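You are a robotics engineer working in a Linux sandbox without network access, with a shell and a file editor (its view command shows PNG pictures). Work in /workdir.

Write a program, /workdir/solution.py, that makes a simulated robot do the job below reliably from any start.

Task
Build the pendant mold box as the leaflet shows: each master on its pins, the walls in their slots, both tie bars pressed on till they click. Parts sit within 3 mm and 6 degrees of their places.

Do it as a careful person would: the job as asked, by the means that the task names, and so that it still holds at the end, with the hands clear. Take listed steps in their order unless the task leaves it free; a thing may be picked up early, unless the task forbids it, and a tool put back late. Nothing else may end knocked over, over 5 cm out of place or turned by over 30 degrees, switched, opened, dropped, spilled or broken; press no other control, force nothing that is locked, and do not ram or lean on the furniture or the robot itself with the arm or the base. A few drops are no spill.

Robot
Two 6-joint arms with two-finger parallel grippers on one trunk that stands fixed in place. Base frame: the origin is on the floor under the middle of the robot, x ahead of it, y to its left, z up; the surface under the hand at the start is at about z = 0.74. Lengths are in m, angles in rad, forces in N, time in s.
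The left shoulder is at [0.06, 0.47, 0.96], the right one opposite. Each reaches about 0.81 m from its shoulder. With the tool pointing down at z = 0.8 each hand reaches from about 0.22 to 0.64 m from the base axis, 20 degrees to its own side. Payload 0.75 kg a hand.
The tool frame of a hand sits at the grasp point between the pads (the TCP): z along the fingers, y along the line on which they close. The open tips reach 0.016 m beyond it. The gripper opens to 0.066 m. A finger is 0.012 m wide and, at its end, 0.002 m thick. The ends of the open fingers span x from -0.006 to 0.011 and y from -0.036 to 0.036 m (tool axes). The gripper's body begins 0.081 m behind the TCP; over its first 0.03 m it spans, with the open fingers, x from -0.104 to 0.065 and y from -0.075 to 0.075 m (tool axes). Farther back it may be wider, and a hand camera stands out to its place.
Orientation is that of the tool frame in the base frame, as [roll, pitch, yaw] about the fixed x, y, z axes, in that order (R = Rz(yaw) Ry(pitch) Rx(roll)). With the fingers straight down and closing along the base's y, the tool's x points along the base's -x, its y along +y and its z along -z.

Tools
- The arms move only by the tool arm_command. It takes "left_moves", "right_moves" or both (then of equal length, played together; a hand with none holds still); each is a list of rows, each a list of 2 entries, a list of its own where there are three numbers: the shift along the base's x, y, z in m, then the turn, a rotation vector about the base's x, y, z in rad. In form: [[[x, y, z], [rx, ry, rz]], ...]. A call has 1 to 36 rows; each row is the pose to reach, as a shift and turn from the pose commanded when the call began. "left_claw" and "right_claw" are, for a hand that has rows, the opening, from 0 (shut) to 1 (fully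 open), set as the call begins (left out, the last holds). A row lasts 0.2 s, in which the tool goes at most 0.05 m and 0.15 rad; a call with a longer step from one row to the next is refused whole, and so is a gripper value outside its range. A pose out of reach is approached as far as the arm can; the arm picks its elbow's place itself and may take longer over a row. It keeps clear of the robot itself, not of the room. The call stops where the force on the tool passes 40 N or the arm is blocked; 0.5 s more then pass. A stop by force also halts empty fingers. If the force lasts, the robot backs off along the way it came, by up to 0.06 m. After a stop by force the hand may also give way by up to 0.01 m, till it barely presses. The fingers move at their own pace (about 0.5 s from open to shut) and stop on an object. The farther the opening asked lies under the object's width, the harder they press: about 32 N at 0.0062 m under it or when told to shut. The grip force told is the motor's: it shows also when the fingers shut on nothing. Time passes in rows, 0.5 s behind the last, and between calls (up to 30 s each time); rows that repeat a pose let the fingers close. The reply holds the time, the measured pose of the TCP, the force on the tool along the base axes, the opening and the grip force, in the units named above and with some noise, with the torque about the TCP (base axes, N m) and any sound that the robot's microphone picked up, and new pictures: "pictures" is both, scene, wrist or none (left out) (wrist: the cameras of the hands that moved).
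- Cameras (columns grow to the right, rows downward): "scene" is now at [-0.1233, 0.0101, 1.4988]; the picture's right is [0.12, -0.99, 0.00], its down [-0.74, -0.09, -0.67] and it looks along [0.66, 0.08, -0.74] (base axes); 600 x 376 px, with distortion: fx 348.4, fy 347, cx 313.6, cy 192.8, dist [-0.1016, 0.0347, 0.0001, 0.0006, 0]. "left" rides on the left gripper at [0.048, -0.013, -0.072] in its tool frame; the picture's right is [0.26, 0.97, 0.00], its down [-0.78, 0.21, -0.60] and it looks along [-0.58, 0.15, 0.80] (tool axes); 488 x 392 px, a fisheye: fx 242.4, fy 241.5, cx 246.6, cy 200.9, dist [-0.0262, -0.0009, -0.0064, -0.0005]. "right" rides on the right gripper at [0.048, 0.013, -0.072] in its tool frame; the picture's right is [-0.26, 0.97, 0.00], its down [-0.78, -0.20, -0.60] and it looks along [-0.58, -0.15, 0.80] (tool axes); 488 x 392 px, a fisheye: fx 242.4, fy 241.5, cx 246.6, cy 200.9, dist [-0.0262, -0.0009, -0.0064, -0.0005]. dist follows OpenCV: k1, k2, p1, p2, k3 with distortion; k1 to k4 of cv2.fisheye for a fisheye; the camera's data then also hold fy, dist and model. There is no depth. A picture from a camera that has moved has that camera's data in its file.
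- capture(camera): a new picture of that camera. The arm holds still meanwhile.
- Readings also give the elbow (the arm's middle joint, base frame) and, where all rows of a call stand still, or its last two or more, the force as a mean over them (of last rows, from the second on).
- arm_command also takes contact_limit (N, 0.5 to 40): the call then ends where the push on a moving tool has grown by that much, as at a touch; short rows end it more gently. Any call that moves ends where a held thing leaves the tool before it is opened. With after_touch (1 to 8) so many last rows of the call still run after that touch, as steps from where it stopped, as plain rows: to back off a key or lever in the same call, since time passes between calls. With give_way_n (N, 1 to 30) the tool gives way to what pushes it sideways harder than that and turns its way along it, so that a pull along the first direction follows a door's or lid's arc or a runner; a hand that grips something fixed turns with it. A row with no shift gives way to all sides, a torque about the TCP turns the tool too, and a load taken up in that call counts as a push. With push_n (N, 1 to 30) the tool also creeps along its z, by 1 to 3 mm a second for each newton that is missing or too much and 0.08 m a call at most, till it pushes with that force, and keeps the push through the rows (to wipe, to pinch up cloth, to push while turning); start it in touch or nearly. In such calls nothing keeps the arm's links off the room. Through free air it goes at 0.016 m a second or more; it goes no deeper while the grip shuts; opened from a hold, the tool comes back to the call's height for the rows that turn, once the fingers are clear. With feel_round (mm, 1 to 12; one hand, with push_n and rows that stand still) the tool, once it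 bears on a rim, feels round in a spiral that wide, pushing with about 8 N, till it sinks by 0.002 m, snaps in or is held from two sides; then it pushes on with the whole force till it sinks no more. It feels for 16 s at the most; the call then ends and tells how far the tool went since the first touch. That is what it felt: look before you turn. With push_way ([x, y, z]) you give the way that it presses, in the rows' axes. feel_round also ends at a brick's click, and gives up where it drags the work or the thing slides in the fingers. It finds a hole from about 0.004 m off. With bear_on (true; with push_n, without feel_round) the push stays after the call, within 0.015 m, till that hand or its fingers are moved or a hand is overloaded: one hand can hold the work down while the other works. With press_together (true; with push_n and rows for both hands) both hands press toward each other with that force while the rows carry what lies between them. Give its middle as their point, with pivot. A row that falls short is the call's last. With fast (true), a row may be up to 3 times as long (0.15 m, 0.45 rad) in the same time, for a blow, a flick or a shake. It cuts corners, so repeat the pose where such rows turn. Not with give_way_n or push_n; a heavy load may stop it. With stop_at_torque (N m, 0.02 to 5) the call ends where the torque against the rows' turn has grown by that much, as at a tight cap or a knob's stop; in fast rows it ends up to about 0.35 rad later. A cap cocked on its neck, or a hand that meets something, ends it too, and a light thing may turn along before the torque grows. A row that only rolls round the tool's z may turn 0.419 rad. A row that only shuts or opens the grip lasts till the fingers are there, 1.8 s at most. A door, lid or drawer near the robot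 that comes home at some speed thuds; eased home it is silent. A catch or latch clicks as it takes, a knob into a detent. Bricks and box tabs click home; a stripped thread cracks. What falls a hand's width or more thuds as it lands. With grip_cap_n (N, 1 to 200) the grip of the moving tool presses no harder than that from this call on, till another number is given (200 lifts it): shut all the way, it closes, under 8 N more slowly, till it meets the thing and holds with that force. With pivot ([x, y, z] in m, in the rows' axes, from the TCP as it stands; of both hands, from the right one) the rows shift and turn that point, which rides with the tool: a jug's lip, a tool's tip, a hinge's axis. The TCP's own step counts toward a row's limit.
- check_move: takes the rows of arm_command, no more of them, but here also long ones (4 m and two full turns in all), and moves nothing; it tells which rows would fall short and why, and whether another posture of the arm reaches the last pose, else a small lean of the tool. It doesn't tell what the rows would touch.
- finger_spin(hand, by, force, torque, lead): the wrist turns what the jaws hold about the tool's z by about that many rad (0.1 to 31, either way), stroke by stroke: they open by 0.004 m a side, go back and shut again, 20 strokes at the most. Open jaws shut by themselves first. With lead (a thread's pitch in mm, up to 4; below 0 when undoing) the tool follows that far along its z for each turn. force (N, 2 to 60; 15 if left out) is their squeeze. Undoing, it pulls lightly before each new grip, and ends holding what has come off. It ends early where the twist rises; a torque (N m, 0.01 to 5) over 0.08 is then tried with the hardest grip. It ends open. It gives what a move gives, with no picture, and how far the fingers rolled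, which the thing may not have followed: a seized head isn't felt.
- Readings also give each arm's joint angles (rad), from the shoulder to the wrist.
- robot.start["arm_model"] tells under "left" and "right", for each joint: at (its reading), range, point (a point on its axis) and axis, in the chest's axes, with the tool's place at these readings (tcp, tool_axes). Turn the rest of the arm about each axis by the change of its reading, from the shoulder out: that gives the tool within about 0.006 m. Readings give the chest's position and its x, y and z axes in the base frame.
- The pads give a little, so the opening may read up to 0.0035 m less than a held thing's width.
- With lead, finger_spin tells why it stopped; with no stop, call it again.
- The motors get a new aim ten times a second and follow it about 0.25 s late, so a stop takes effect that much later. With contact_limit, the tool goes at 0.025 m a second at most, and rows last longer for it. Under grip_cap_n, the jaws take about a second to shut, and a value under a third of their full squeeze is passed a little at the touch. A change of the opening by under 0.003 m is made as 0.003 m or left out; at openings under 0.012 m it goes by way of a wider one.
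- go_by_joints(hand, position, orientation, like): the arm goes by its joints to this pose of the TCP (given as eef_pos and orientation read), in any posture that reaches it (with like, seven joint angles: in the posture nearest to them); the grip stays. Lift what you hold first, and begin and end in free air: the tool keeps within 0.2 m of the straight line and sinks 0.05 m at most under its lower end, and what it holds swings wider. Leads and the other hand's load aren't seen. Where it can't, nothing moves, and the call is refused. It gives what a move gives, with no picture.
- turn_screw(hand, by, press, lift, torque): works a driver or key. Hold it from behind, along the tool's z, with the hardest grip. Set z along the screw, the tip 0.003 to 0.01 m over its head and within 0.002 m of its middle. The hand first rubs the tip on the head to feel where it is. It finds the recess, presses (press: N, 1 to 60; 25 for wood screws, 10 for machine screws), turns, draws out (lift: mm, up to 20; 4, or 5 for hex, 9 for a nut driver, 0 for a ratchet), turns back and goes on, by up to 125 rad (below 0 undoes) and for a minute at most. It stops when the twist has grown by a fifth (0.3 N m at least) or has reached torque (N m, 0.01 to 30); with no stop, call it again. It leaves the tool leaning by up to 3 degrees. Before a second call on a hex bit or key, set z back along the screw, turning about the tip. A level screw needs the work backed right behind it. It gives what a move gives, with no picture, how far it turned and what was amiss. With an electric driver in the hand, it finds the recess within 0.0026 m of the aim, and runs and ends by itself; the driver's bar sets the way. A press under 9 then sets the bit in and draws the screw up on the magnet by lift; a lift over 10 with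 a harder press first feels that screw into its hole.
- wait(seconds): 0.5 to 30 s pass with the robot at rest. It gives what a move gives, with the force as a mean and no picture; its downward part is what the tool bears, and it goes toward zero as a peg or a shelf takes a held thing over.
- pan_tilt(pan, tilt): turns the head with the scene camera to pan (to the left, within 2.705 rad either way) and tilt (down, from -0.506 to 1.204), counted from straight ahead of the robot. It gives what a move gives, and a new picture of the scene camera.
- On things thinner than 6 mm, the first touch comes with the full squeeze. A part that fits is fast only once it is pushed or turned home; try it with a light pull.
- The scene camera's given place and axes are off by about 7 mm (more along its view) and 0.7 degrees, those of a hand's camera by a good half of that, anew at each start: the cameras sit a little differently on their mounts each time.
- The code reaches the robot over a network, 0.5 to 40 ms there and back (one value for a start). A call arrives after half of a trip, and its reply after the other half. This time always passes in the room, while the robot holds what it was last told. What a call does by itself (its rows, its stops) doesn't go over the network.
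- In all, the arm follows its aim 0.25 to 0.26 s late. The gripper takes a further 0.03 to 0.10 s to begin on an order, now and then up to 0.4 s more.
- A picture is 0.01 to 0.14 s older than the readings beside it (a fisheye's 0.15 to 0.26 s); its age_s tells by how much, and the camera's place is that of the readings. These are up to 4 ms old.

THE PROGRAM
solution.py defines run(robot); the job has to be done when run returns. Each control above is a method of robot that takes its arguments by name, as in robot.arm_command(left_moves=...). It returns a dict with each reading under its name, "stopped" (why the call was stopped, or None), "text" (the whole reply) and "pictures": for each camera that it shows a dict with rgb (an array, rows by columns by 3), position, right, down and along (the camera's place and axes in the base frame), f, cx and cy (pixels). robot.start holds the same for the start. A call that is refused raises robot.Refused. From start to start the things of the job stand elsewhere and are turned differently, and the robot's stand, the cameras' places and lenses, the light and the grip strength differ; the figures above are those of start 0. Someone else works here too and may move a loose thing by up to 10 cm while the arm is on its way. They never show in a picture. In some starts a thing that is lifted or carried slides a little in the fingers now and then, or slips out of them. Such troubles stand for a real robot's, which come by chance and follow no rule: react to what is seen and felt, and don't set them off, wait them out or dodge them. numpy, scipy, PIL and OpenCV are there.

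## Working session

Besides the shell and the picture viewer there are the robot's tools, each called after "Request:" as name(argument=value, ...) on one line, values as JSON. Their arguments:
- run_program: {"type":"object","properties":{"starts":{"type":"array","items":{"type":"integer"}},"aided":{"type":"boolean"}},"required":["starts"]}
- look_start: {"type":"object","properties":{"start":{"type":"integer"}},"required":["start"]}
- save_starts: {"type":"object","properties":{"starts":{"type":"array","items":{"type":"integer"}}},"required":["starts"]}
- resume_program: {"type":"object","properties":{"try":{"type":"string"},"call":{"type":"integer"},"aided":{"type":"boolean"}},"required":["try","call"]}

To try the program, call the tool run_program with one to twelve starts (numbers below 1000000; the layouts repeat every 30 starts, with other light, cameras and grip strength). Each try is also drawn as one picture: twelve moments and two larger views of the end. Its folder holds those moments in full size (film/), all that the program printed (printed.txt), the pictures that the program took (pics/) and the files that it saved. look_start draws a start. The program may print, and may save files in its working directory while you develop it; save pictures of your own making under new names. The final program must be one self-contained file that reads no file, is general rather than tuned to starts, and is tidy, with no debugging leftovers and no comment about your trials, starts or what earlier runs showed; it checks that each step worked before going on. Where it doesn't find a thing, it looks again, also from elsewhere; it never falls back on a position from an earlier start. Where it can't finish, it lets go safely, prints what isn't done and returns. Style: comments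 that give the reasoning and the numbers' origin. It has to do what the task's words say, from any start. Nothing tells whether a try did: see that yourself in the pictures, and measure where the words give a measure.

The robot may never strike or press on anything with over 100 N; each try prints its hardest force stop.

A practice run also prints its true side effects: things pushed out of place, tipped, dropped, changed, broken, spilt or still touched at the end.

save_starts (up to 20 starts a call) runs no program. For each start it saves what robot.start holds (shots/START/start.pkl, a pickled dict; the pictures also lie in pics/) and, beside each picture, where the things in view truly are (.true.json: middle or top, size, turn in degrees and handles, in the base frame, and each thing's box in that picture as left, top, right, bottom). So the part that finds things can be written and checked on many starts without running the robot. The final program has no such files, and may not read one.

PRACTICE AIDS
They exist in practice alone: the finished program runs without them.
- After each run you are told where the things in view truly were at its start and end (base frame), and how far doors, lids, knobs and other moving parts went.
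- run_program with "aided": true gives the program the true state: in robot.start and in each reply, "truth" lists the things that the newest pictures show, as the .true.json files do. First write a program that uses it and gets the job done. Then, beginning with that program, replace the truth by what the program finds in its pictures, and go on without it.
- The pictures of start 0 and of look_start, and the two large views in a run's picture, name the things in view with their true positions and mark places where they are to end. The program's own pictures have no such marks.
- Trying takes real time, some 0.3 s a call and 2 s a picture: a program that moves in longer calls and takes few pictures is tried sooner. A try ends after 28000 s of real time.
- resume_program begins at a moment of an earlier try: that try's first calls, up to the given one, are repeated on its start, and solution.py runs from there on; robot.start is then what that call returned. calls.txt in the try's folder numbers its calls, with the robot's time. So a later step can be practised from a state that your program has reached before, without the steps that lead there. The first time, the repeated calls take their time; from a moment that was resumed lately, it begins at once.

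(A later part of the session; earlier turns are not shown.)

View /workdir/v/c.png

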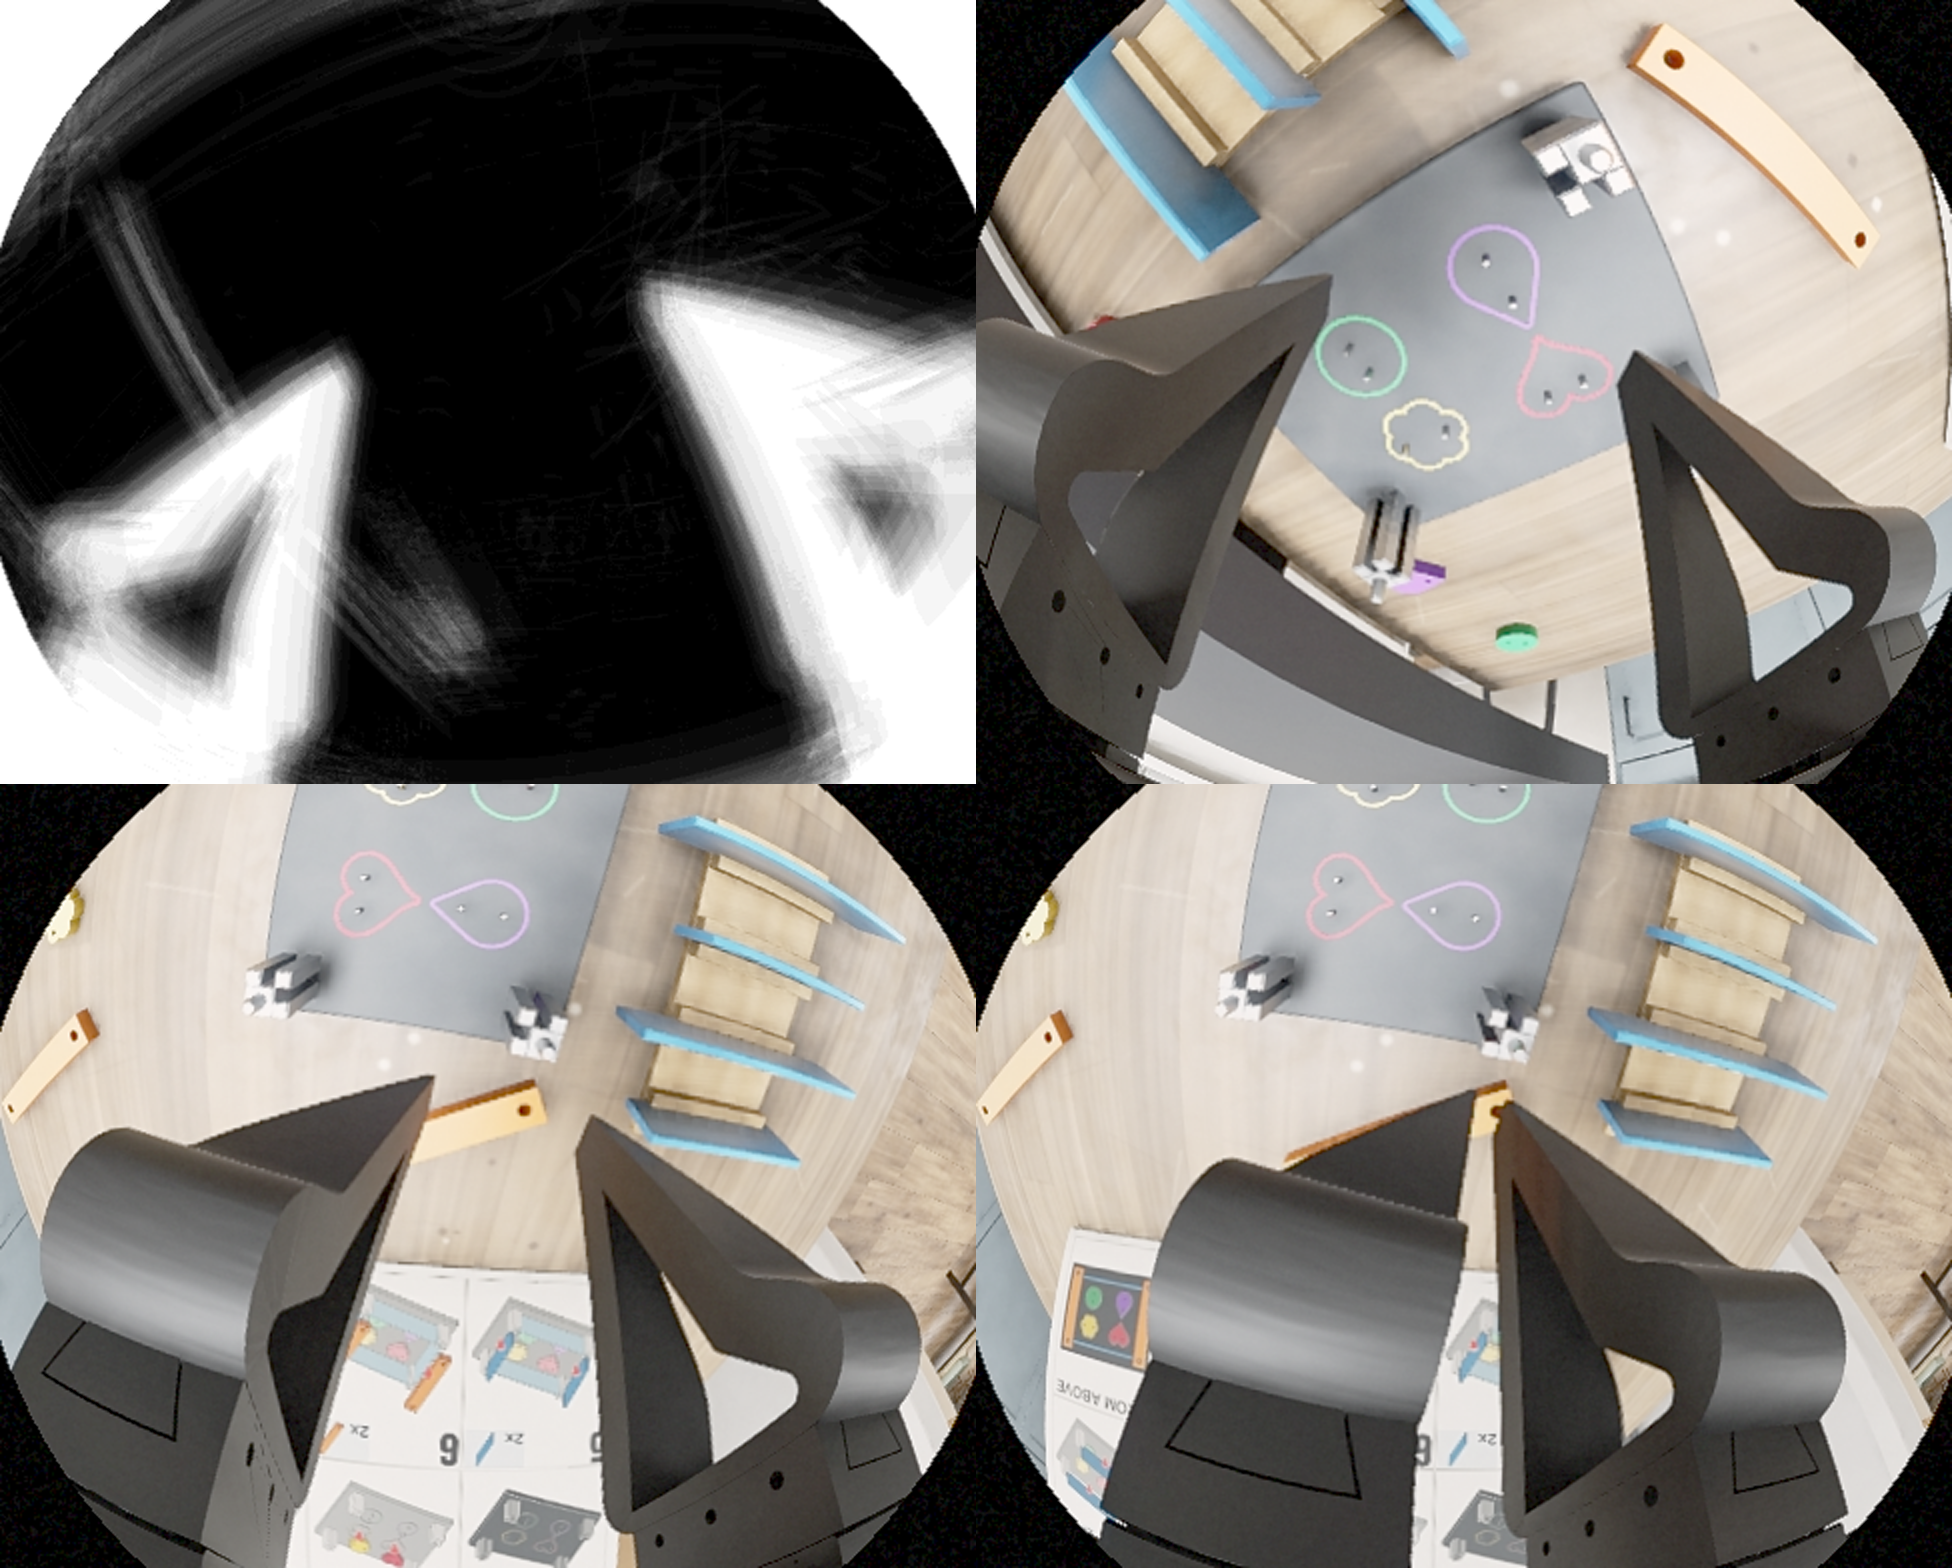

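```bash
cd /workdir; mkdir -p src
cat > build.sh <<'E'
#!/bin/sh
cd /workdir; cat src/[0-9]*.py > sol.py; cat sol.py "$@" > solution.py
E
chmod +x build.sh
cat > src/0_head.py <<'E'
"""Builds the pendant mold box: four masters, two long walls, two short walls, two tie bars.

The arms' readings are off by millimetres and degrees while the fits leave half a
millimetre, so every part is set by sight: a hand camera sees the held part and the
base in one picture, edge models give both poses, and the arm closes the difference.
Lengths are in metres, angles in radians; a pose is a 4 x 4 matrix.
"""
import itertools

import cv2
import numpy as np
from scipy.ndimage import gaussian_filter1d
from scipy.spatial.transform import Rotation

MM = 1e-3
DEG = np.pi / 180
TABLE = 0.74
HANDS = ("left", "right")


class Trouble(Exception):
    """A step did not work out; the caller looks again and retries."""


# ---------------------------------------------------------------- poses

def pose(rot=None, pos=(0, 0, 0)):
    T = np.eye(4)
    if rot is not None:
        T[:3, :3] = rot
    T[:3, 3] = pos
    return T


def shift(x=0.0, y=0.0, z=0.0):
    return pose(pos=(x, y, z))


def turn(axis, angle):
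    """Rotation about the x, y or z axis (0, 1, 2)."""
    T = np.eye(4)
    i, j = (axis + 1) % 3, (axis + 2) % 3
    T[i, i] = T[j, j] = np.cos(angle)
    T[j, i] = np.sin(angle)
    T[i, j] = -T[j, i]
    return T


def flat(x, y, z, yaw):
    return shift(x, y, z) @ turn(2, yaw)


def inv(T):
    return pose(T[:3, :3].T, -T[:3, :3].T @ T[:3, 3])


def apply(T, points):
    return np.asarray(points) @ T[:3, :3].T + T[:3, 3]


def from_vector(v):
    return pose(Rotation.from_rotvec(v[3:]).as_matrix(), v[:3])


def to_vector(T):
    return np.r_[T[:3, 3], Rotation.from_matrix(T[:3, :3]).as_rotvec()]


def yaw_of(T):
    return np.arctan2(T[1, 0], T[0, 0])


def wrap(angle):
    return (angle + np.pi) % (2 * np.pi) - np.pi


def norm(v):
    return np.linalg.norm(v, axis=-1)


def unit(v):
    return v / (norm(v)[..., None] + 1e-12)


def spread(mm, deg):
    """Information matrix of a pose known to so many mm and degrees along each axis."""
    sigma = np.r_[np.broadcast_to(mm, 3) * MM, np.broadcast_to(deg, 3) * DEG]
    return np.diag(sigma ** -2.0)


def grid(*axes):
    return np.stack(np.meshgrid(*axes, indexing="ij"), -1).reshape(-1, len(axes))


def span(half, step):
    n = int(round(half / step))
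    return np.arange(-n, n + 1) * step


DOWN = turn(1, np.pi)  # fingers straight down, closing along y


E
cat > src/2_vision.py <<'E'
# ---------------------------------------------------------------- pictures and edge fitting

class Picture:
    """One picture with its lens; points are given in the camera's frame."""

    def __init__(self, data):
        self.rgb = np.ascontiguousarray(data["rgb"][..., :3])
        self.smooth = cv2.GaussianBlur(self.rgb.astype(np.float32), (0, 0), 0.6)
        self.focal = np.array([data["f"], data.get("fy", data["f"])])
        self.centre = np.array([data["cx"], data["cy"]])
        self.dist = np.asarray(data["dist"], float)
        self.fisheye = data["model"] == "fisheye"
        u, _, v = np.linalg.svd(np.c_[data["right"], data["down"], data["along"]])
        self.pose = pose(u @ v, data["position"])
        self.blocked = np.zeros(self.rgb.shape[:2], np.uint8)
        if self.fisheye:  # the image circle ends about 60 degrees off the axis
            rows, cols = np.indices(self.blocked.shape)
            off = np.hypot(cols - self.centre[0], rows - self.centre[1]) / self.focal[0]
            self.blocked[off > 0.99] = 1
        self.blocked[:3] = self.blocked[-3:] = self.blocked[:, :3] = self.blocked[:, -3:] = 1
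        self._tensor = None

    def project(self, X):
        k = self.dist
        if self.fisheye:
            r = np.hypot(X[..., 0], X[..., 1]) + 1e-12
            theta = np.minimum(np.arctan2(r, X[..., 2]), 1.4)
            t2 = theta * theta
            m = X[..., :2] * (theta * (1 + t2 * (k[0] + t2 * (k[1] + t2 * (k[2] + t2 * k[3])))) / r)[..., None]
        else:
            m = X[..., :2] / np.maximum(X[..., 2:], 1e-3)
            r2 = np.minimum((m * m).sum(-1, keepdims=True), 2.0)
            m = m * (1 + r2 * (k[0] + r2 * (k[1] + r2 * k[4])))
        return m * self.focal + self.centre

    def cover(self, mask, T, solids, margin=3):
        """Marks in mask what convex solids (point clouds in the frame T) hide."""
        for cloud in solids:
            X = apply(T, cloud)
            X = X[X[:, 2] > 0.2 * norm(X)]
            if len(X) > 2:
                hull = cv2.convexHull(np.round(self.project(X)).astype(np.int32))
                cv2.fillConvexPoly(mask, hull, 1)
                if margin:
                    cv2.polylines(mask, [hull], True, 1, 2 * margin)
        return mask

    def free(self, uv, mask=None):
        mask = self.blocked if mask is None else mask
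        col = np.clip(np.round(uv[..., 0]), 0, mask.shape[1] - 1).astype(int)
        row = np.clip(np.round(uv[..., 1]), 0, mask.shape[0] - 1).astype(int)
        return mask[row, col] == 0

    def tensor(self):
        """Colour structure tensor (xx, xy, yy), which gives the edge strength in any direction."""
        if self._tensor is None:
            soft = cv2.GaussianBlur(self.smooth, (0, 0), 0.8)
            gx, gy = (cv2.Sobel(soft, cv2.CV_32F, a, 1 - a) / 8 for a in (1, 0))
            self._tensor = np.dstack([(gx * gx).sum(2), (gx * gy).sum(2), (gy * gy).sum(2)])
        return self._tensor


def sample(image, uv):
    """Bilinear look-up at uv (rows x columns x 2)."""
    return cv2.remap(image, uv.astype(np.float32), None, cv2.INTER_LINEAR, borderMode=cv2.BORDER_REPLICATE)


def project_edges(picture, T, edges):
    """Places of the edge points in the picture, outward normals there, and pixels per metre along them."""
    X = apply(T, edges.point)
    uv = picture.project(X)
    along = unit(picture.project(X + 1e-4 * edges.along @ T[:3, :3].T) - uv)
    normal = np.c_[-along[:, 1], along[:, 0]]
    gain = ((picture.project(X + 1e-4 * edges.out @ T[:3, :3].T) - uv) * normal).sum(1) * 1e4
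    return uv, normal * np.where(gain < 0, -1, 1)[:, None], np.abs(gain)


def measure_edges(picture, uv, normal, gain, kind, reach):
    """Looks along each normal for its edge or drawn line; gives offsets in pixels and which were found."""
    # The filter for a drawn line (2 mm wide) follows its size in the picture.
    step = np.where(kind == LINE, np.clip(gain * 0.3 * MM, 0.45, 1.0), 0.5)
    half = int(reach / 0.45) + 7
    s = step[:, None] * np.arange(-half, half + 1)
    profile = sample(picture.smooth, uv[:, None] + normal[:, None] * s[..., None])
    slope = gaussian_filter1d(profile, 1.2, axis=1, order=1) * 2
    rise = slope.sum(2) / np.sqrt(3)
    vivid = gaussian_filter1d(profile.mean(2) + 0.5 * np.ptp(profile, axis=2), 1.3, axis=1)
    flanks = np.roll(vivid, 5, 1), np.roll(vivid, -5, 1)
    line = np.where(vivid > np.maximum(*flanks) + 3, vivid - (flanks[0] + flanks[1]) / 2, 0) / 2
    response = np.select([kind[:, None] == LINE, kind[:, None] == DARK], [line, rise], norm(slope))
    before, after = np.roll(response, 1, 1), np.roll(response, -1, 1)
    peak = (response >= before) & (response > after) & (response > 4.5) & (np.abs(s) <= reach)
    # A clear edge near the expected place beats a stronger one farther off.
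    merit = np.where(peak, np.sqrt(np.clip(response, 0, 60)) * np.exp(-(s / reach) ** 2), 0)
    at = np.arange(len(uv)), merit.argmax(1)
    fine = 0.5 * (before[at] - after[at]) / (before[at] - 2 * response[at] + after[at] - 1e-9)
    return s[at] + step * np.clip(fine, -1, 1), peak[at]


class Fit:
    """A fitted pose (camera from model), its information matrix and the share of edge points that agree."""

    def __init__(self, T, info, count, share):
        self.T, self.info, self.count, self.share = T, info, count, share


def fit_edges(picture, T, visible, prior, reaches=(5, 3, 2, 1.5), prior_pose=None):
    """Robust Gauss-Newton fit of a pose; visible(T) gives the edges to use, prior is about prior_pose."""
    prior_pose = T if prior_pose is None else prior_pose
    info, count, share = np.zeros((6, 6)), 0, 0.0
    for reach in reaches:
        edges = visible(T)
        if len(edges) < 8:
            return Fit(T, np.zeros((6, 6)), 0, 0.0)
        uv, normal, gain = project_edges(picture, T, edges)
        offset, found = measure_edges(picture, uv, normal, gain, edges.kind, reach)
        target = uv + normal * offset[:, None]
        scale = max(0.35, reach / 5)
        for _ in range(4):
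            X = apply(T, edges.point)
            uv = picture.project(X)
            J = np.stack([((picture.project(X + 1e-5 * T[:3, k]) - uv) * normal).sum(1) * 1e5 for k in range(3)], 1)
            J = np.c_[J, np.cross(edges.point, J)]
            error = ((target - uv) * normal).sum(1)
            # Neighbouring points err together, so each counts as if it were good to 0.6 pixels only.
            weight = found * edges.weight / (1 + (error / scale) ** 2) / 0.6 ** 2
            info = J.T @ (J * weight[:, None])
            T = T @ from_vector(np.linalg.solve(
                info + prior, J.T @ (weight * error) - prior @ to_vector(inv(prior_pose) @ T)))
        good = found & (np.abs(error) < 0.8)
        count, share = int(good.sum()), float(np.average(good, weights=edges.weight))
    return Fit(T, info, count, share)


def search_edges(picture, T, edges, trials, mask=None):
    """Scores trial offsets (x, y, z, yaw in the model's frame) by the edge strength under the model."""
    scores = []
    for part in np.array_split(trials, len(trials) // 1500 + 1):
        c, s = np.cos(part[:, 3:]), np.sin(part[:, 3:])

        def placed(P):
            X = np.stack([c * P[:, 0] - s * P[:, 1], s * P[:, 0] + c * P[:, 1], P[:, 2] + 0 * c], -1)
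            return picture.project(apply(T, X + part[:, None, :3]))

        uv = placed(edges.point)
        d = unit(placed(edges.point + 1e-4 * edges.along) - uv)
        t = sample(picture.tensor(), uv)
        across = t[..., 0] * d[..., 1] ** 2 - 2 * t[..., 1] * d[..., 0] * d[..., 1] + t[..., 2] * d[..., 0] ** 2
        strength = np.sqrt(np.maximum(across, 0)) - np.sqrt(np.maximum(t[..., 0] + t[..., 2] - across, 0))
        # Capped, so that many agreeing points count for more than a few strong ones.
        strength = np.where(picture.free(uv, mask), np.clip(strength / 14, -0.3, 1), 0.2)
        scores.append(np.average(strength, axis=1, weights=edges.weight))
    return np.concatenate(scores)


E
cat > src/1_models.py <<'E'
# ---------------------------------------------------------------- shapes

ANY, DARK, LINE = 0, 1, 2  # kinds of edge: any change of colour, darker inside, a bright drawn line


class Edges:
    """Points on a model's edges, each with its direction, outward direction, kind and weight."""

    def __init__(self, point, along, out, kind=ANY, weight=1.0):
        self.point = np.asarray(point, float)
        self.along, self.out = (np.broadcast_to(v, self.point.shape) for v in (along, out))
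        self.kind, self.weight = (np.broadcast_to(v, len(self.point)) for v in (kind, weight))

    def fields(self):
        return self.point, self.along, self.out, self.kind, self.weight

    def __len__(self):
        return len(self.point)

    def __getitem__(self, which):
        return Edges(*(v[which] for v in self.fields()))

    def moved(self, T):
        return Edges(apply(T, self.point), self.along @ T[:3, :3].T, self.out @ T[:3, :3].T, self.kind, self.weight)


def join(edges):
    return Edges(*(np.concatenate(v) for v in zip(*(e.fields() for e in edges))))


def segment(a, b, out, kind=ANY, weight=1.0, step=1.5 * MM, skip=1.0 * MM):
    """A straight edge, without its very ends."""
    a, b = np.asarray(a, float), np.asarray(b, float)
    length = norm(b - a)
    t = np.linspace(skip, length - skip, max(2, int(length / step)))
    return Edges(a + t[:, None] * unit(b - a), unit(b - a), out, kind, weight)


def contour(outline, z, kind=ANY, weight=1.0, step=1.2 * MM):
    """A closed level curve (counter-clockwise), without its corners."""
    ring = np.vstack([outline, outline[:1]])
    arc = np.r_[0, np.cumsum(norm(np.diff(ring, axis=0)))]
    t = np.linspace(0, arc[-1], max(12, int(arc[-1] / step)), endpoint=False)

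    def at(s):
        return np.stack([np.interp(s % arc[-1], arc, ring[:, k]) for k in (0, 1)] + [np.full(len(s), z)], 1)

    ahead, behind = unit(at(t + 0.7 * MM) - at(t)), unit(at(t) - at(t - 0.7 * MM))
    along = unit(ahead + behind)
    edges = Edges(at(t), along, np.cross(along, [0, 0, 1]), kind, weight)
    return edges[(ahead * behind).sum(1) > 0.85]


def circle(x, y, radius, n=48):
    t = np.linspace(0, 2 * np.pi, n, endpoint=False)
    return np.c_[x + radius * np.cos(t), y + radius * np.sin(t)]


def rectangle(half_x, half_y):
    return np.array([[-1, -1], [1, -1], [1, 1], [-1, 1]]) * [half_x, half_y]


def grown(outline, by, pixel=0.05 * MM):
    """The outline moved outward by so much."""
    half = int((np.abs(outline).max() + 3 * MM) / pixel)
    image = np.ones((2 * half, 2 * half), np.uint8)
    cv2.fillPoly(image, [np.round((outline / pixel + half) * 16).astype(np.int32)], 0, shift=4)
    near = cv2.distanceTransform(image, cv2.DIST_L2, cv2.DIST_MASK_PRECISE) <= by / pixel
    ring = cv2.findContours(near.astype(np.uint8), cv2.RETR_EXTERNAL, cv2.CHAIN_APPROX_NONE)[0][0][::-1, 0]
    return (gaussian_filter1d(ring.astype(float), 4, axis=0, mode="wrap")[::4] - half) * pixel


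def prism(outline, bottom, top):
    """Corner points of an upright solid."""
    return np.vstack([np.c_[outline, np.full(len(outline), z)] for z in (bottom, top)])


def heart_outline():
    """The usual heart curve, 38 mm wide, tip toward -y."""
    t = np.linspace(2 * np.pi, 0, 120, endpoint=False)
    y = 13 * np.cos(t) - 5 * np.cos(2 * t) - 2 * np.cos(3 * t) - np.cos(4 * t)
    return np.c_[16 * np.sin(t) ** 3, y - (y.max() + y.min()) / 2] * 38 / 32 * MM


def flower_outline(hub=10.0, petal=7.7):
    """Six round petals, two of them on the x axis."""
    t = np.linspace(0, 2 * np.pi, 120, endpoint=False)
    a = (t + np.pi / 6) % (np.pi / 3) - np.pi / 6
    r = hub * np.cos(a) + np.sqrt(petal ** 2 - (hub * np.sin(a)) ** 2)
    return np.c_[r * np.cos(t), r * np.sin(t)] * MM


def teardrop_outline(radius=14.5, length=40.0):
    """A circle and its tangents to the tip, which points toward +y."""
    a = np.arccos(radius / (length - radius))
    t = np.linspace(np.pi / 2 + a, 2.5 * np.pi - a, 60)
    return np.vstack([np.c_[radius * np.cos(t), radius * np.sin(t) + radius - length / 2], [0, length / 2]]) * MM


E
./build.sh; cat > dev/a5.py <<'E'
import sys; sys.path.insert(0,'.')
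from sol import *
import pickle
from scipy.optimize import least_squares
np.set_printoptions(precision=3,suppress=True,linewidth=200)
Ts,rings=pickle.load(open('dev/acq.pkl','rb'))
def sd(outl,P):
    o=(outl*1000).astype(np.float32)
    return np.array([-cv2.pointPolygonTest(o,(float(p[0]*1000),float(p[1]*1000)),True) for p in P])
sc=0.992
for R,name,f,x0,c in zip(rings,'hftd',[lambda p:heart_outline(),lambda p:flower_outline(*p),lambda p:teardrop_outline(*p),lambda p:circle(0,0,.017,200)],[[],[10,7.7],[14.5,40],[]],[(-33,24),(33,24),(-33,-24),(33,-24)]):
    res=lambda v: sd(f(v[3:]),R[:,:2]*sc-v[:2]*MM)-(v[2] if name in 'hd' else 1.3)
    r=least_squares(res,np.r_[c,1.3,x0],diff_step=1e-3,loss='soft_l1',f_scale=.1)
    print(name,r.x,np.std(r.fun),abs(r.fun).max())
    if name!='d': print(np.round(r.fun[::2],1))
E
python3 dev/a5.py
```

```text
h [-32.914  23.04    1.325] 0.11716902226417136 0.6253646670042938
[ 0.4  0.  -0.1 -0.  -0.  -0.  -0.  -0.   0.1 -0.  -0.  -0.  -0.  -0.1 -0.1 -0.1 -0.  -0.  -0.   0.   0.   0.   0.   0.1  0.1 -0.  -0.5  0.3  0.1  0.1  0.1  0.   0.1  0.1 -0.  -0.   0.  -0.1 -0.1
 -0.1 -0.  -0.1 -0.  -0.   0.   0.   0.  -0.   0.   0.   0.   0.3]
f [33.083 24.042  1.566 10.05   7.978] 0.04523647352263961 0.16256073908166657
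[-0.1 -0.   0.   0.  -0.1 -0.   0.1  0.1  0.  -0.   0.  -0.  -0.1  0.   0.   0.  -0.1 -0.1 -0.   0.   0.   0.1  0.   0.1  0.  -0.   0.  -0.   0.  -0.1 -0.  -0.   0.   0.   0.  -0.   0.   0.   0.2
 -0.  -0.   0.  -0.  -0.  -0.   0.  -0.1 -0.1 -0.   0.  -0.1]
t [-33.057 -23.036   4.059  14.549  40.687] 0.06511889433935593 0.4732693209419002
[-0.  -0.  -0.   0.   0.  -0.   0.1  0.1  0.   0.   0.   0.  -0.   0.   0.  -0.  -0.  -0.   0.   0.  -0.1 -0.  -0.  -0.  -0.  -0.  -0.1 -0.1 -0.   0.   0.   0.1  0.   0.   0.1  0.1  0.1 -0.  -0.2
 -0.  -0.1  0.   0.  -0.  -0.  -0.   0.   0. ]
d [ 32.951 -23.922   1.343] 0.029046380957260955 0.08300604589642546
```

```bash
cd /workdir && ls && cat build.sh && wc -l src/* dev/*
```

```text
build.sh
dev
lay.py
pics
runs
shots
sol.py
solution.py
src
start0
v
#!/bin/sh
cd /workdir; cat src/[0-9]*.py > sol.py; cat sol.py "$@" > solution.py
  102 src/0_head.py
   99 src/1_models.py
  155 src/2_vision.py
   23 dev/a3.py
    9 dev/a4.py
   15 dev/a5.py
   31 dev/acq.pkl
   92 dev/acq.py
   26 dev/acq2.py
   26 dev/base_explore.py
   29 dev/cam.py
   38 dev/kin.py
   16 dev/mont.py
  661 total
```

```bash
cd /workdir && cat src/0_head.py src/1_models.py src/2_vision.py
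```

```text
"""Builds the pendant mold box: four masters, two long walls, two short walls, two tie bars.

The arms' readings are off by millimetres and degrees while the fits leave half a
millimetre, so every part is set by sight: a hand camera sees the held part and the
base in one picture, edge models give both poses, and the arm closes the difference.
Lengths are in metres, angles in radians; a pose is a 4 x 4 matrix.
"""
import itertools

import cv2
import numpy as np
from scipy.ndimage import gaussian_filter1d
from scipy.spatial.transform import Rotation

MM = 1e-3
DEG = np.pi / 180
TABLE = 0.74
HANDS = ("left", "right")


class Trouble(Exception):
    """A step did not work out; the caller looks again and retries."""


# ---------------------------------------------------------------- poses

def pose(rot=None, pos=(0, 0, 0)):
    T = np.eye(4)
    if rot is not None:
        T[:3, :3] = rot
    T[:3, 3] = pos
    return T


def shift(x=0.0, y=0.0, z=0.0):
    return pose(pos=(x, y, z))


def turn(axis, angle):
    """Rotation about the x, y or z axis (0, 1, 2)."""
    T = np.eye(4)
    i, j = (axis + 1) % 3, (axis + 2) % 3
    T[i, i] = T[j, j] = np.cos(angle)
    T[j, i] = np.sin(angle)
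    T[i, j] = -T[j, i]
    return T


def flat(x, y, z, yaw):
    return shift(x, y, z) @ turn(2, yaw)


def inv(T):
    return pose(T[:3, :3].T, -T[:3, :3].T @ T[:3, 3])


def apply(T, points):
    return np.asarray(points) @ T[:3, :3].T + T[:3, 3]


def from_vector(v):
    return pose(Rotation.from_rotvec(v[3:]).as_matrix(), v[:3])


def to_vector(T):
    return np.r_[T[:3, 3], Rotation.from_matrix(T[:3, :3]).as_rotvec()]


def yaw_of(T):
    return np.arctan2(T[1, 0], T[0, 0])


def wrap(angle):
    return (angle + np.pi) % (2 * np.pi) - np.pi


def norm(v):
    return np.linalg.norm(v, axis=-1)


def unit(v):
    return v / (norm(v)[..., None] + 1e-12)


def spread(mm, deg):
    """Information matrix of a pose known to so many mm and degrees along each axis."""
    sigma = np.r_[np.broadcast_to(mm, 3) * MM, np.broadcast_to(deg, 3) * DEG]
    return np.diag(sigma ** -2.0)


def grid(*axes):
    return np.stack(np.meshgrid(*axes, indexing="ij"), -1).reshape(-1, len(axes))


def span(half, step):
    n = int(round(half / step))
    return np.arange(-n, n + 1) * step


DOWN = turn(1, np.pi)  # fingers straight down, closing along y


# ---------------------------------------------------------------- shapes

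ANY, DARK, LINE = 0, 1, 2  # kinds of edge: any change of colour, darker inside, a bright drawn line


class Edges:
    """Points on a model's edges, each with its direction, outward direction, kind and weight."""

    def __init__(self, point, along, out, kind=ANY, weight=1.0):
        self.point = np.asarray(point, float)
        self.along, self.out = (np.broadcast_to(v, self.point.shape) for v in (along, out))
        self.kind, self.weight = (np.broadcast_to(v, len(self.point)) for v in (kind, weight))

    def fields(self):
        return self.point, self.along, self.out, self.kind, self.weight

    def __len__(self):
        return len(self.point)

    def __getitem__(self, which):
        return Edges(*(v[which] for v in self.fields()))

    def moved(self, T):
        return Edges(apply(T, self.point), self.along @ T[:3, :3].T, self.out @ T[:3, :3].T, self.kind, self.weight)


def join(edges):
    return Edges(*(np.concatenate(v) for v in zip(*(e.fields() for e in edges))))


def segment(a, b, out, kind=ANY, weight=1.0, step=1.5 * MM, skip=1.0 * MM):
    """A straight edge, without its very ends."""
    a, b = np.asarray(a, float), np.asarray(b, float)
    length = norm(b - a)
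    t = np.linspace(skip, length - skip, max(2, int(length / step)))
    return Edges(a + t[:, None] * unit(b - a), unit(b - a), out, kind, weight)


def contour(outline, z, kind=ANY, weight=1.0, step=1.2 * MM):
    """A closed level curve (counter-clockwise), without its corners."""
    ring = np.vstack([outline, outline[:1]])
    arc = np.r_[0, np.cumsum(norm(np.diff(ring, axis=0)))]
    t = np.linspace(0, arc[-1], max(12, int(arc[-1] / step)), endpoint=False)

    def at(s):
        return np.stack([np.interp(s % arc[-1], arc, ring[:, k]) for k in (0, 1)] + [np.full(len(s), z)], 1)

    ahead, behind = unit(at(t + 0.7 * MM) - at(t)), unit(at(t) - at(t - 0.7 * MM))
    along = unit(ahead + behind)
    edges = Edges(at(t), along, np.cross(along, [0, 0, 1]), kind, weight)
    return edges[(ahead * behind).sum(1) > 0.85]


def circle(x, y, radius, n=48):
    t = np.linspace(0, 2 * np.pi, n, endpoint=False)
    return np.c_[x + radius * np.cos(t), y + radius * np.sin(t)]


def rectangle(half_x, half_y):
    return np.array([[-1, -1], [1, -1], [1, 1], [-1, 1]]) * [half_x, half_y]


def grown(outline, by, pixel=0.05 * MM):
    """The outline moved outward by so much."""
    half = int((np.abs(outline).max() + 3 * MM) / pixel)
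    image = np.ones((2 * half, 2 * half), np.uint8)
    cv2.fillPoly(image, [np.round((outline / pixel + half) * 16).astype(np.int32)], 0, shift=4)
    near = cv2.distanceTransform(image, cv2.DIST_L2, cv2.DIST_MASK_PRECISE) <= by / pixel
    ring = cv2.findContours(near.astype(np.uint8), cv2.RETR_EXTERNAL, cv2.CHAIN_APPROX_NONE)[0][0][::-1, 0]
    return (gaussian_filter1d(ring.astype(float), 4, axis=0, mode="wrap")[::4] - half) * pixel


def prism(outline, bottom, top):
    """Corner points of an upright solid."""
    return np.vstack([np.c_[outline, np.full(len(outline), z)] for z in (bottom, top)])


def heart_outline():
    """The usual heart curve, 38 mm wide, tip toward -y."""
    t = np.linspace(2 * np.pi, 0, 120, endpoint=False)
    y = 13 * np.cos(t) - 5 * np.cos(2 * t) - 2 * np.cos(3 * t) - np.cos(4 * t)
    return np.c_[16 * np.sin(t) ** 3, y - (y.max() + y.min()) / 2] * 38 / 32 * MM


def flower_outline(hub=10.0, petal=7.7):
    """Six round petals, two of them on the x axis."""
    t = np.linspace(0, 2 * np.pi, 120, endpoint=False)
    a = (t + np.pi / 6) % (np.pi / 3) - np.pi / 6
    r = hub * np.cos(a) + np.sqrt(petal ** 2 - (hub * np.sin(a)) ** 2)
    return np.c_[r * np.cos(t), r * np.sin(t)] * MM


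def teardrop_outline(radius=14.5, length=40.0):
    """A circle and its tangents to the tip, which points toward +y."""
    a = np.arccos(radius / (length - radius))
    t = np.linspace(np.pi / 2 + a, 2.5 * np.pi - a, 60)
    return np.vstack([np.c_[radius * np.cos(t), radius * np.sin(t) + radius - length / 2], [0, length / 2]]) * MM


# ---------------------------------------------------------------- pictures and edge fitting

class Picture:
    """One picture with its lens; points are given in the camera's frame."""

    def __init__(self, data):
        self.rgb = np.ascontiguousarray(data["rgb"][..., :3])
        self.smooth = cv2.GaussianBlur(self.rgb.astype(np.float32), (0, 0), 0.6)
        self.focal = np.array([data["f"], data.get("fy", data["f"])])
        self.centre = np.array([data["cx"], data["cy"]])
        self.dist = np.asarray(data["dist"], float)
        self.fisheye = data["model"] == "fisheye"
        u, _, v = np.linalg.svd(np.c_[data["right"], data["down"], data["along"]])
        self.pose = pose(u @ v, data["position"])
        self.blocked = np.zeros(self.rgb.shape[:2], np.uint8)
        if self.fisheye:  # the image circle ends about 60 degrees off the axis
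            rows, cols = np.indices(self.blocked.shape)
            off = np.hypot(cols - self.centre[0], rows - self.centre[1]) / self.focal[0]
            self.blocked[off > 0.99] = 1
        self.blocked[:3] = self.blocked[-3:] = self.blocked[:, :3] = self.blocked[:, -3:] = 1
        self._tensor = None

    def project(self, X):
        k = self.dist
        if self.fisheye:
            r = np.hypot(X[..., 0], X[..., 1]) + 1e-12
            theta = np.minimum(np.arctan2(r, X[..., 2]), 1.4)
            t2 = theta * theta
            m = X[..., :2] * (theta * (1 + t2 * (k[0] + t2 * (k[1] + t2 * (k[2] + t2 * k[3])))) / r)[..., None]
        else:
            m = X[..., :2] / np.maximum(X[..., 2:], 1e-3)
            r2 = np.minimum((m * m).sum(-1, keepdims=True), 2.0)
            m = m * (1 + r2 * (k[0] + r2 * (k[1] + r2 * k[4])))
        return m * self.focal + self.centre

    def cover(self, mask, T, solids, margin=3):
        """Marks in mask what convex solids (point clouds in the frame T) hide."""
        for cloud in solids:
            X = apply(T, cloud)
            X = X[X[:, 2] > 0.2 * norm(X)]
            if len(X) > 2:
                hull = cv2.convexHull(np.round(self.project(X)).astype(np.int32))
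                cv2.fillConvexPoly(mask, hull, 1)
                if margin:
                    cv2.polylines(mask, [hull], True, 1, 2 * margin)
        return mask

    def free(self, uv, mask=None):
        mask = self.blocked if mask is None else mask
        col = np.clip(np.round(uv[..., 0]), 0, mask.shape[1] - 1).astype(int)
        row = np.clip(np.round(uv[..., 1]), 0, mask.shape[0] - 1).astype(int)
        return mask[row, col] == 0

    def tensor(self):
        """Colour structure tensor (xx, xy, yy), which gives the edge strength in any direction."""
        if self._tensor is None:
            soft = cv2.GaussianBlur(self.smooth, (0, 0), 0.8)
            gx, gy = (cv2.Sobel(soft, cv2.CV_32F, a, 1 - a) / 8 for a in (1, 0))
            self._tensor = np.dstack([(gx * gx).sum(2), (gx * gy).sum(2), (gy * gy).sum(2)])
        return self._tensor


def sample(image, uv):
    """Bilinear look-up at uv (rows x columns x 2)."""
    return cv2.remap(image, uv.astype(np.float32), None, cv2.INTER_LINEAR, borderMode=cv2.BORDER_REPLICATE)


def project_edges(picture, T, edges):
    """Places of the edge points in the picture, outward normals there, and pixels per metre along them."""
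    X = apply(T, edges.point)
    uv = picture.project(X)
    along = unit(picture.project(X + 1e-4 * edges.along @ T[:3, :3].T) - uv)
    normal = np.c_[-along[:, 1], along[:, 0]]
    gain = ((picture.project(X + 1e-4 * edges.out @ T[:3, :3].T) - uv) * normal).sum(1) * 1e4
    return uv, normal * np.where(gain < 0, -1, 1)[:, None], np.abs(gain)


def measure_edges(picture, uv, normal, gain, kind, reach):
    """Looks along each normal for its edge or drawn line; gives offsets in pixels and which were found."""
    # The filter for a drawn line (2 mm wide) follows its size in the picture.
    step = np.where(kind == LINE, np.clip(gain * 0.3 * MM, 0.45, 1.0), 0.5)
    half = int(reach / 0.45) + 7
    s = step[:, None] * np.arange(-half, half + 1)
    profile = sample(picture.smooth, uv[:, None] + normal[:, None] * s[..., None])
    slope = gaussian_filter1d(profile, 1.2, axis=1, order=1) * 2
    rise = slope.sum(2) / np.sqrt(3)
    vivid = gaussian_filter1d(profile.mean(2) + 0.5 * np.ptp(profile, axis=2), 1.3, axis=1)
    flanks = np.roll(vivid, 5, 1), np.roll(vivid, -5, 1)
    line = np.where(vivid > np.maximum(*flanks) + 3, vivid - (flanks[0] + flanks[1]) / 2, 0) / 2
    response = np.select([kind[:, None] == LINE, kind[:, None] == DARK], [line, rise], norm(slope))
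    before, after = np.roll(response, 1, 1), np.roll(response, -1, 1)
    peak = (response >= before) & (response > after) & (response > 4.5) & (np.abs(s) <= reach)
    # A clear edge near the expected place beats a stronger one farther off.
    merit = np.where(peak, np.sqrt(np.clip(response, 0, 60)) * np.exp(-(s / reach) ** 2), 0)
    at = np.arange(len(uv)), merit.argmax(1)
    fine = 0.5 * (before[at] - after[at]) / (before[at] - 2 * response[at] + after[at] - 1e-9)
    return s[at] + step * np.clip(fine, -1, 1), peak[at]


class Fit:
    """A fitted pose (camera from model), its information matrix and the share of edge points that agree."""

    def __init__(self, T, info, count, share):
        self.T, self.info, self.count, self.share = T, info, count, share


def fit_edges(picture, T, visible, prior, reaches=(5, 3, 2, 1.5), prior_pose=None):
    """Robust Gauss-Newton fit of a pose; visible(T) gives the edges to use, prior is about prior_pose."""
    prior_pose = T if prior_pose is None else prior_pose
    info, count, share = np.zeros((6, 6)), 0, 0.0
    for reach in reaches:
        edges = visible(T)
        if len(edges) < 8:
            return Fit(T, np.zeros((6, 6)), 0, 0.0)
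        uv, normal, gain = project_edges(picture, T, edges)
        offset, found = measure_edges(picture, uv, normal, gain, edges.kind, reach)
        target = uv + normal * offset[:, None]
        scale = max(0.35, reach / 5)
        for _ in range(4):
            X = apply(T, edges.point)
            uv = picture.project(X)
            J = np.stack([((picture.project(X + 1e-5 * T[:3, k]) - uv) * normal).sum(1) * 1e5 for k in range(3)], 1)
            J = np.c_[J, np.cross(edges.point, J)]
            error = ((target - uv) * normal).sum(1)
            # Neighbouring points err together, so each counts as if it were good to 0.6 pixels only.
            weight = found * edges.weight / (1 + (error / scale) ** 2) / 0.6 ** 2
            info = J.T @ (J * weight[:, None])
            T = T @ from_vector(np.linalg.solve(
                info + prior, J.T @ (weight * error) - prior @ to_vector(inv(prior_pose) @ T)))
        good = found & (np.abs(error) < 0.8)
        count, share = int(good.sum()), float(np.average(good, weights=edges.weight))
    return Fit(T, info, count, share)


def search_edges(picture, T, edges, trials, mask=None):
    """Scores trial offsets (x, y, z, yaw in the model's frame) by the edge strength under the model."""
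    scores = []
    for part in np.array_split(trials, len(trials) // 1500 + 1):
        c, s = np.cos(part[:, 3:]), np.sin(part[:, 3:])

        def placed(P):
            X = np.stack([c * P[:, 0] - s * P[:, 1], s * P[:, 0] + c * P[:, 1], P[:, 2] + 0 * c], -1)
            return picture.project(apply(T, X + part[:, None, :3]))

        uv = placed(edges.point)
        d = unit(placed(edges.point + 1e-4 * edges.along) - uv)
        t = sample(picture.tensor(), uv)
        across = t[..., 0] * d[..., 1] ** 2 - 2 * t[..., 1] * d[..., 0] * d[..., 1] + t[..., 2] * d[..., 0] ** 2
        strength = np.sqrt(np.maximum(across, 0)) - np.sqrt(np.maximum(t[..., 0] + t[..., 2] - across, 0))
        # Capped, so that many agreeing points count for more than a few strong ones.
        strength = np.where(picture.free(uv, mask), np.clip(strength / 14, -0.3, 1), 0.2)
        scores.append(np.average(strength, axis=1, weights=edges.weight))
    return np.concatenate(scores)
```

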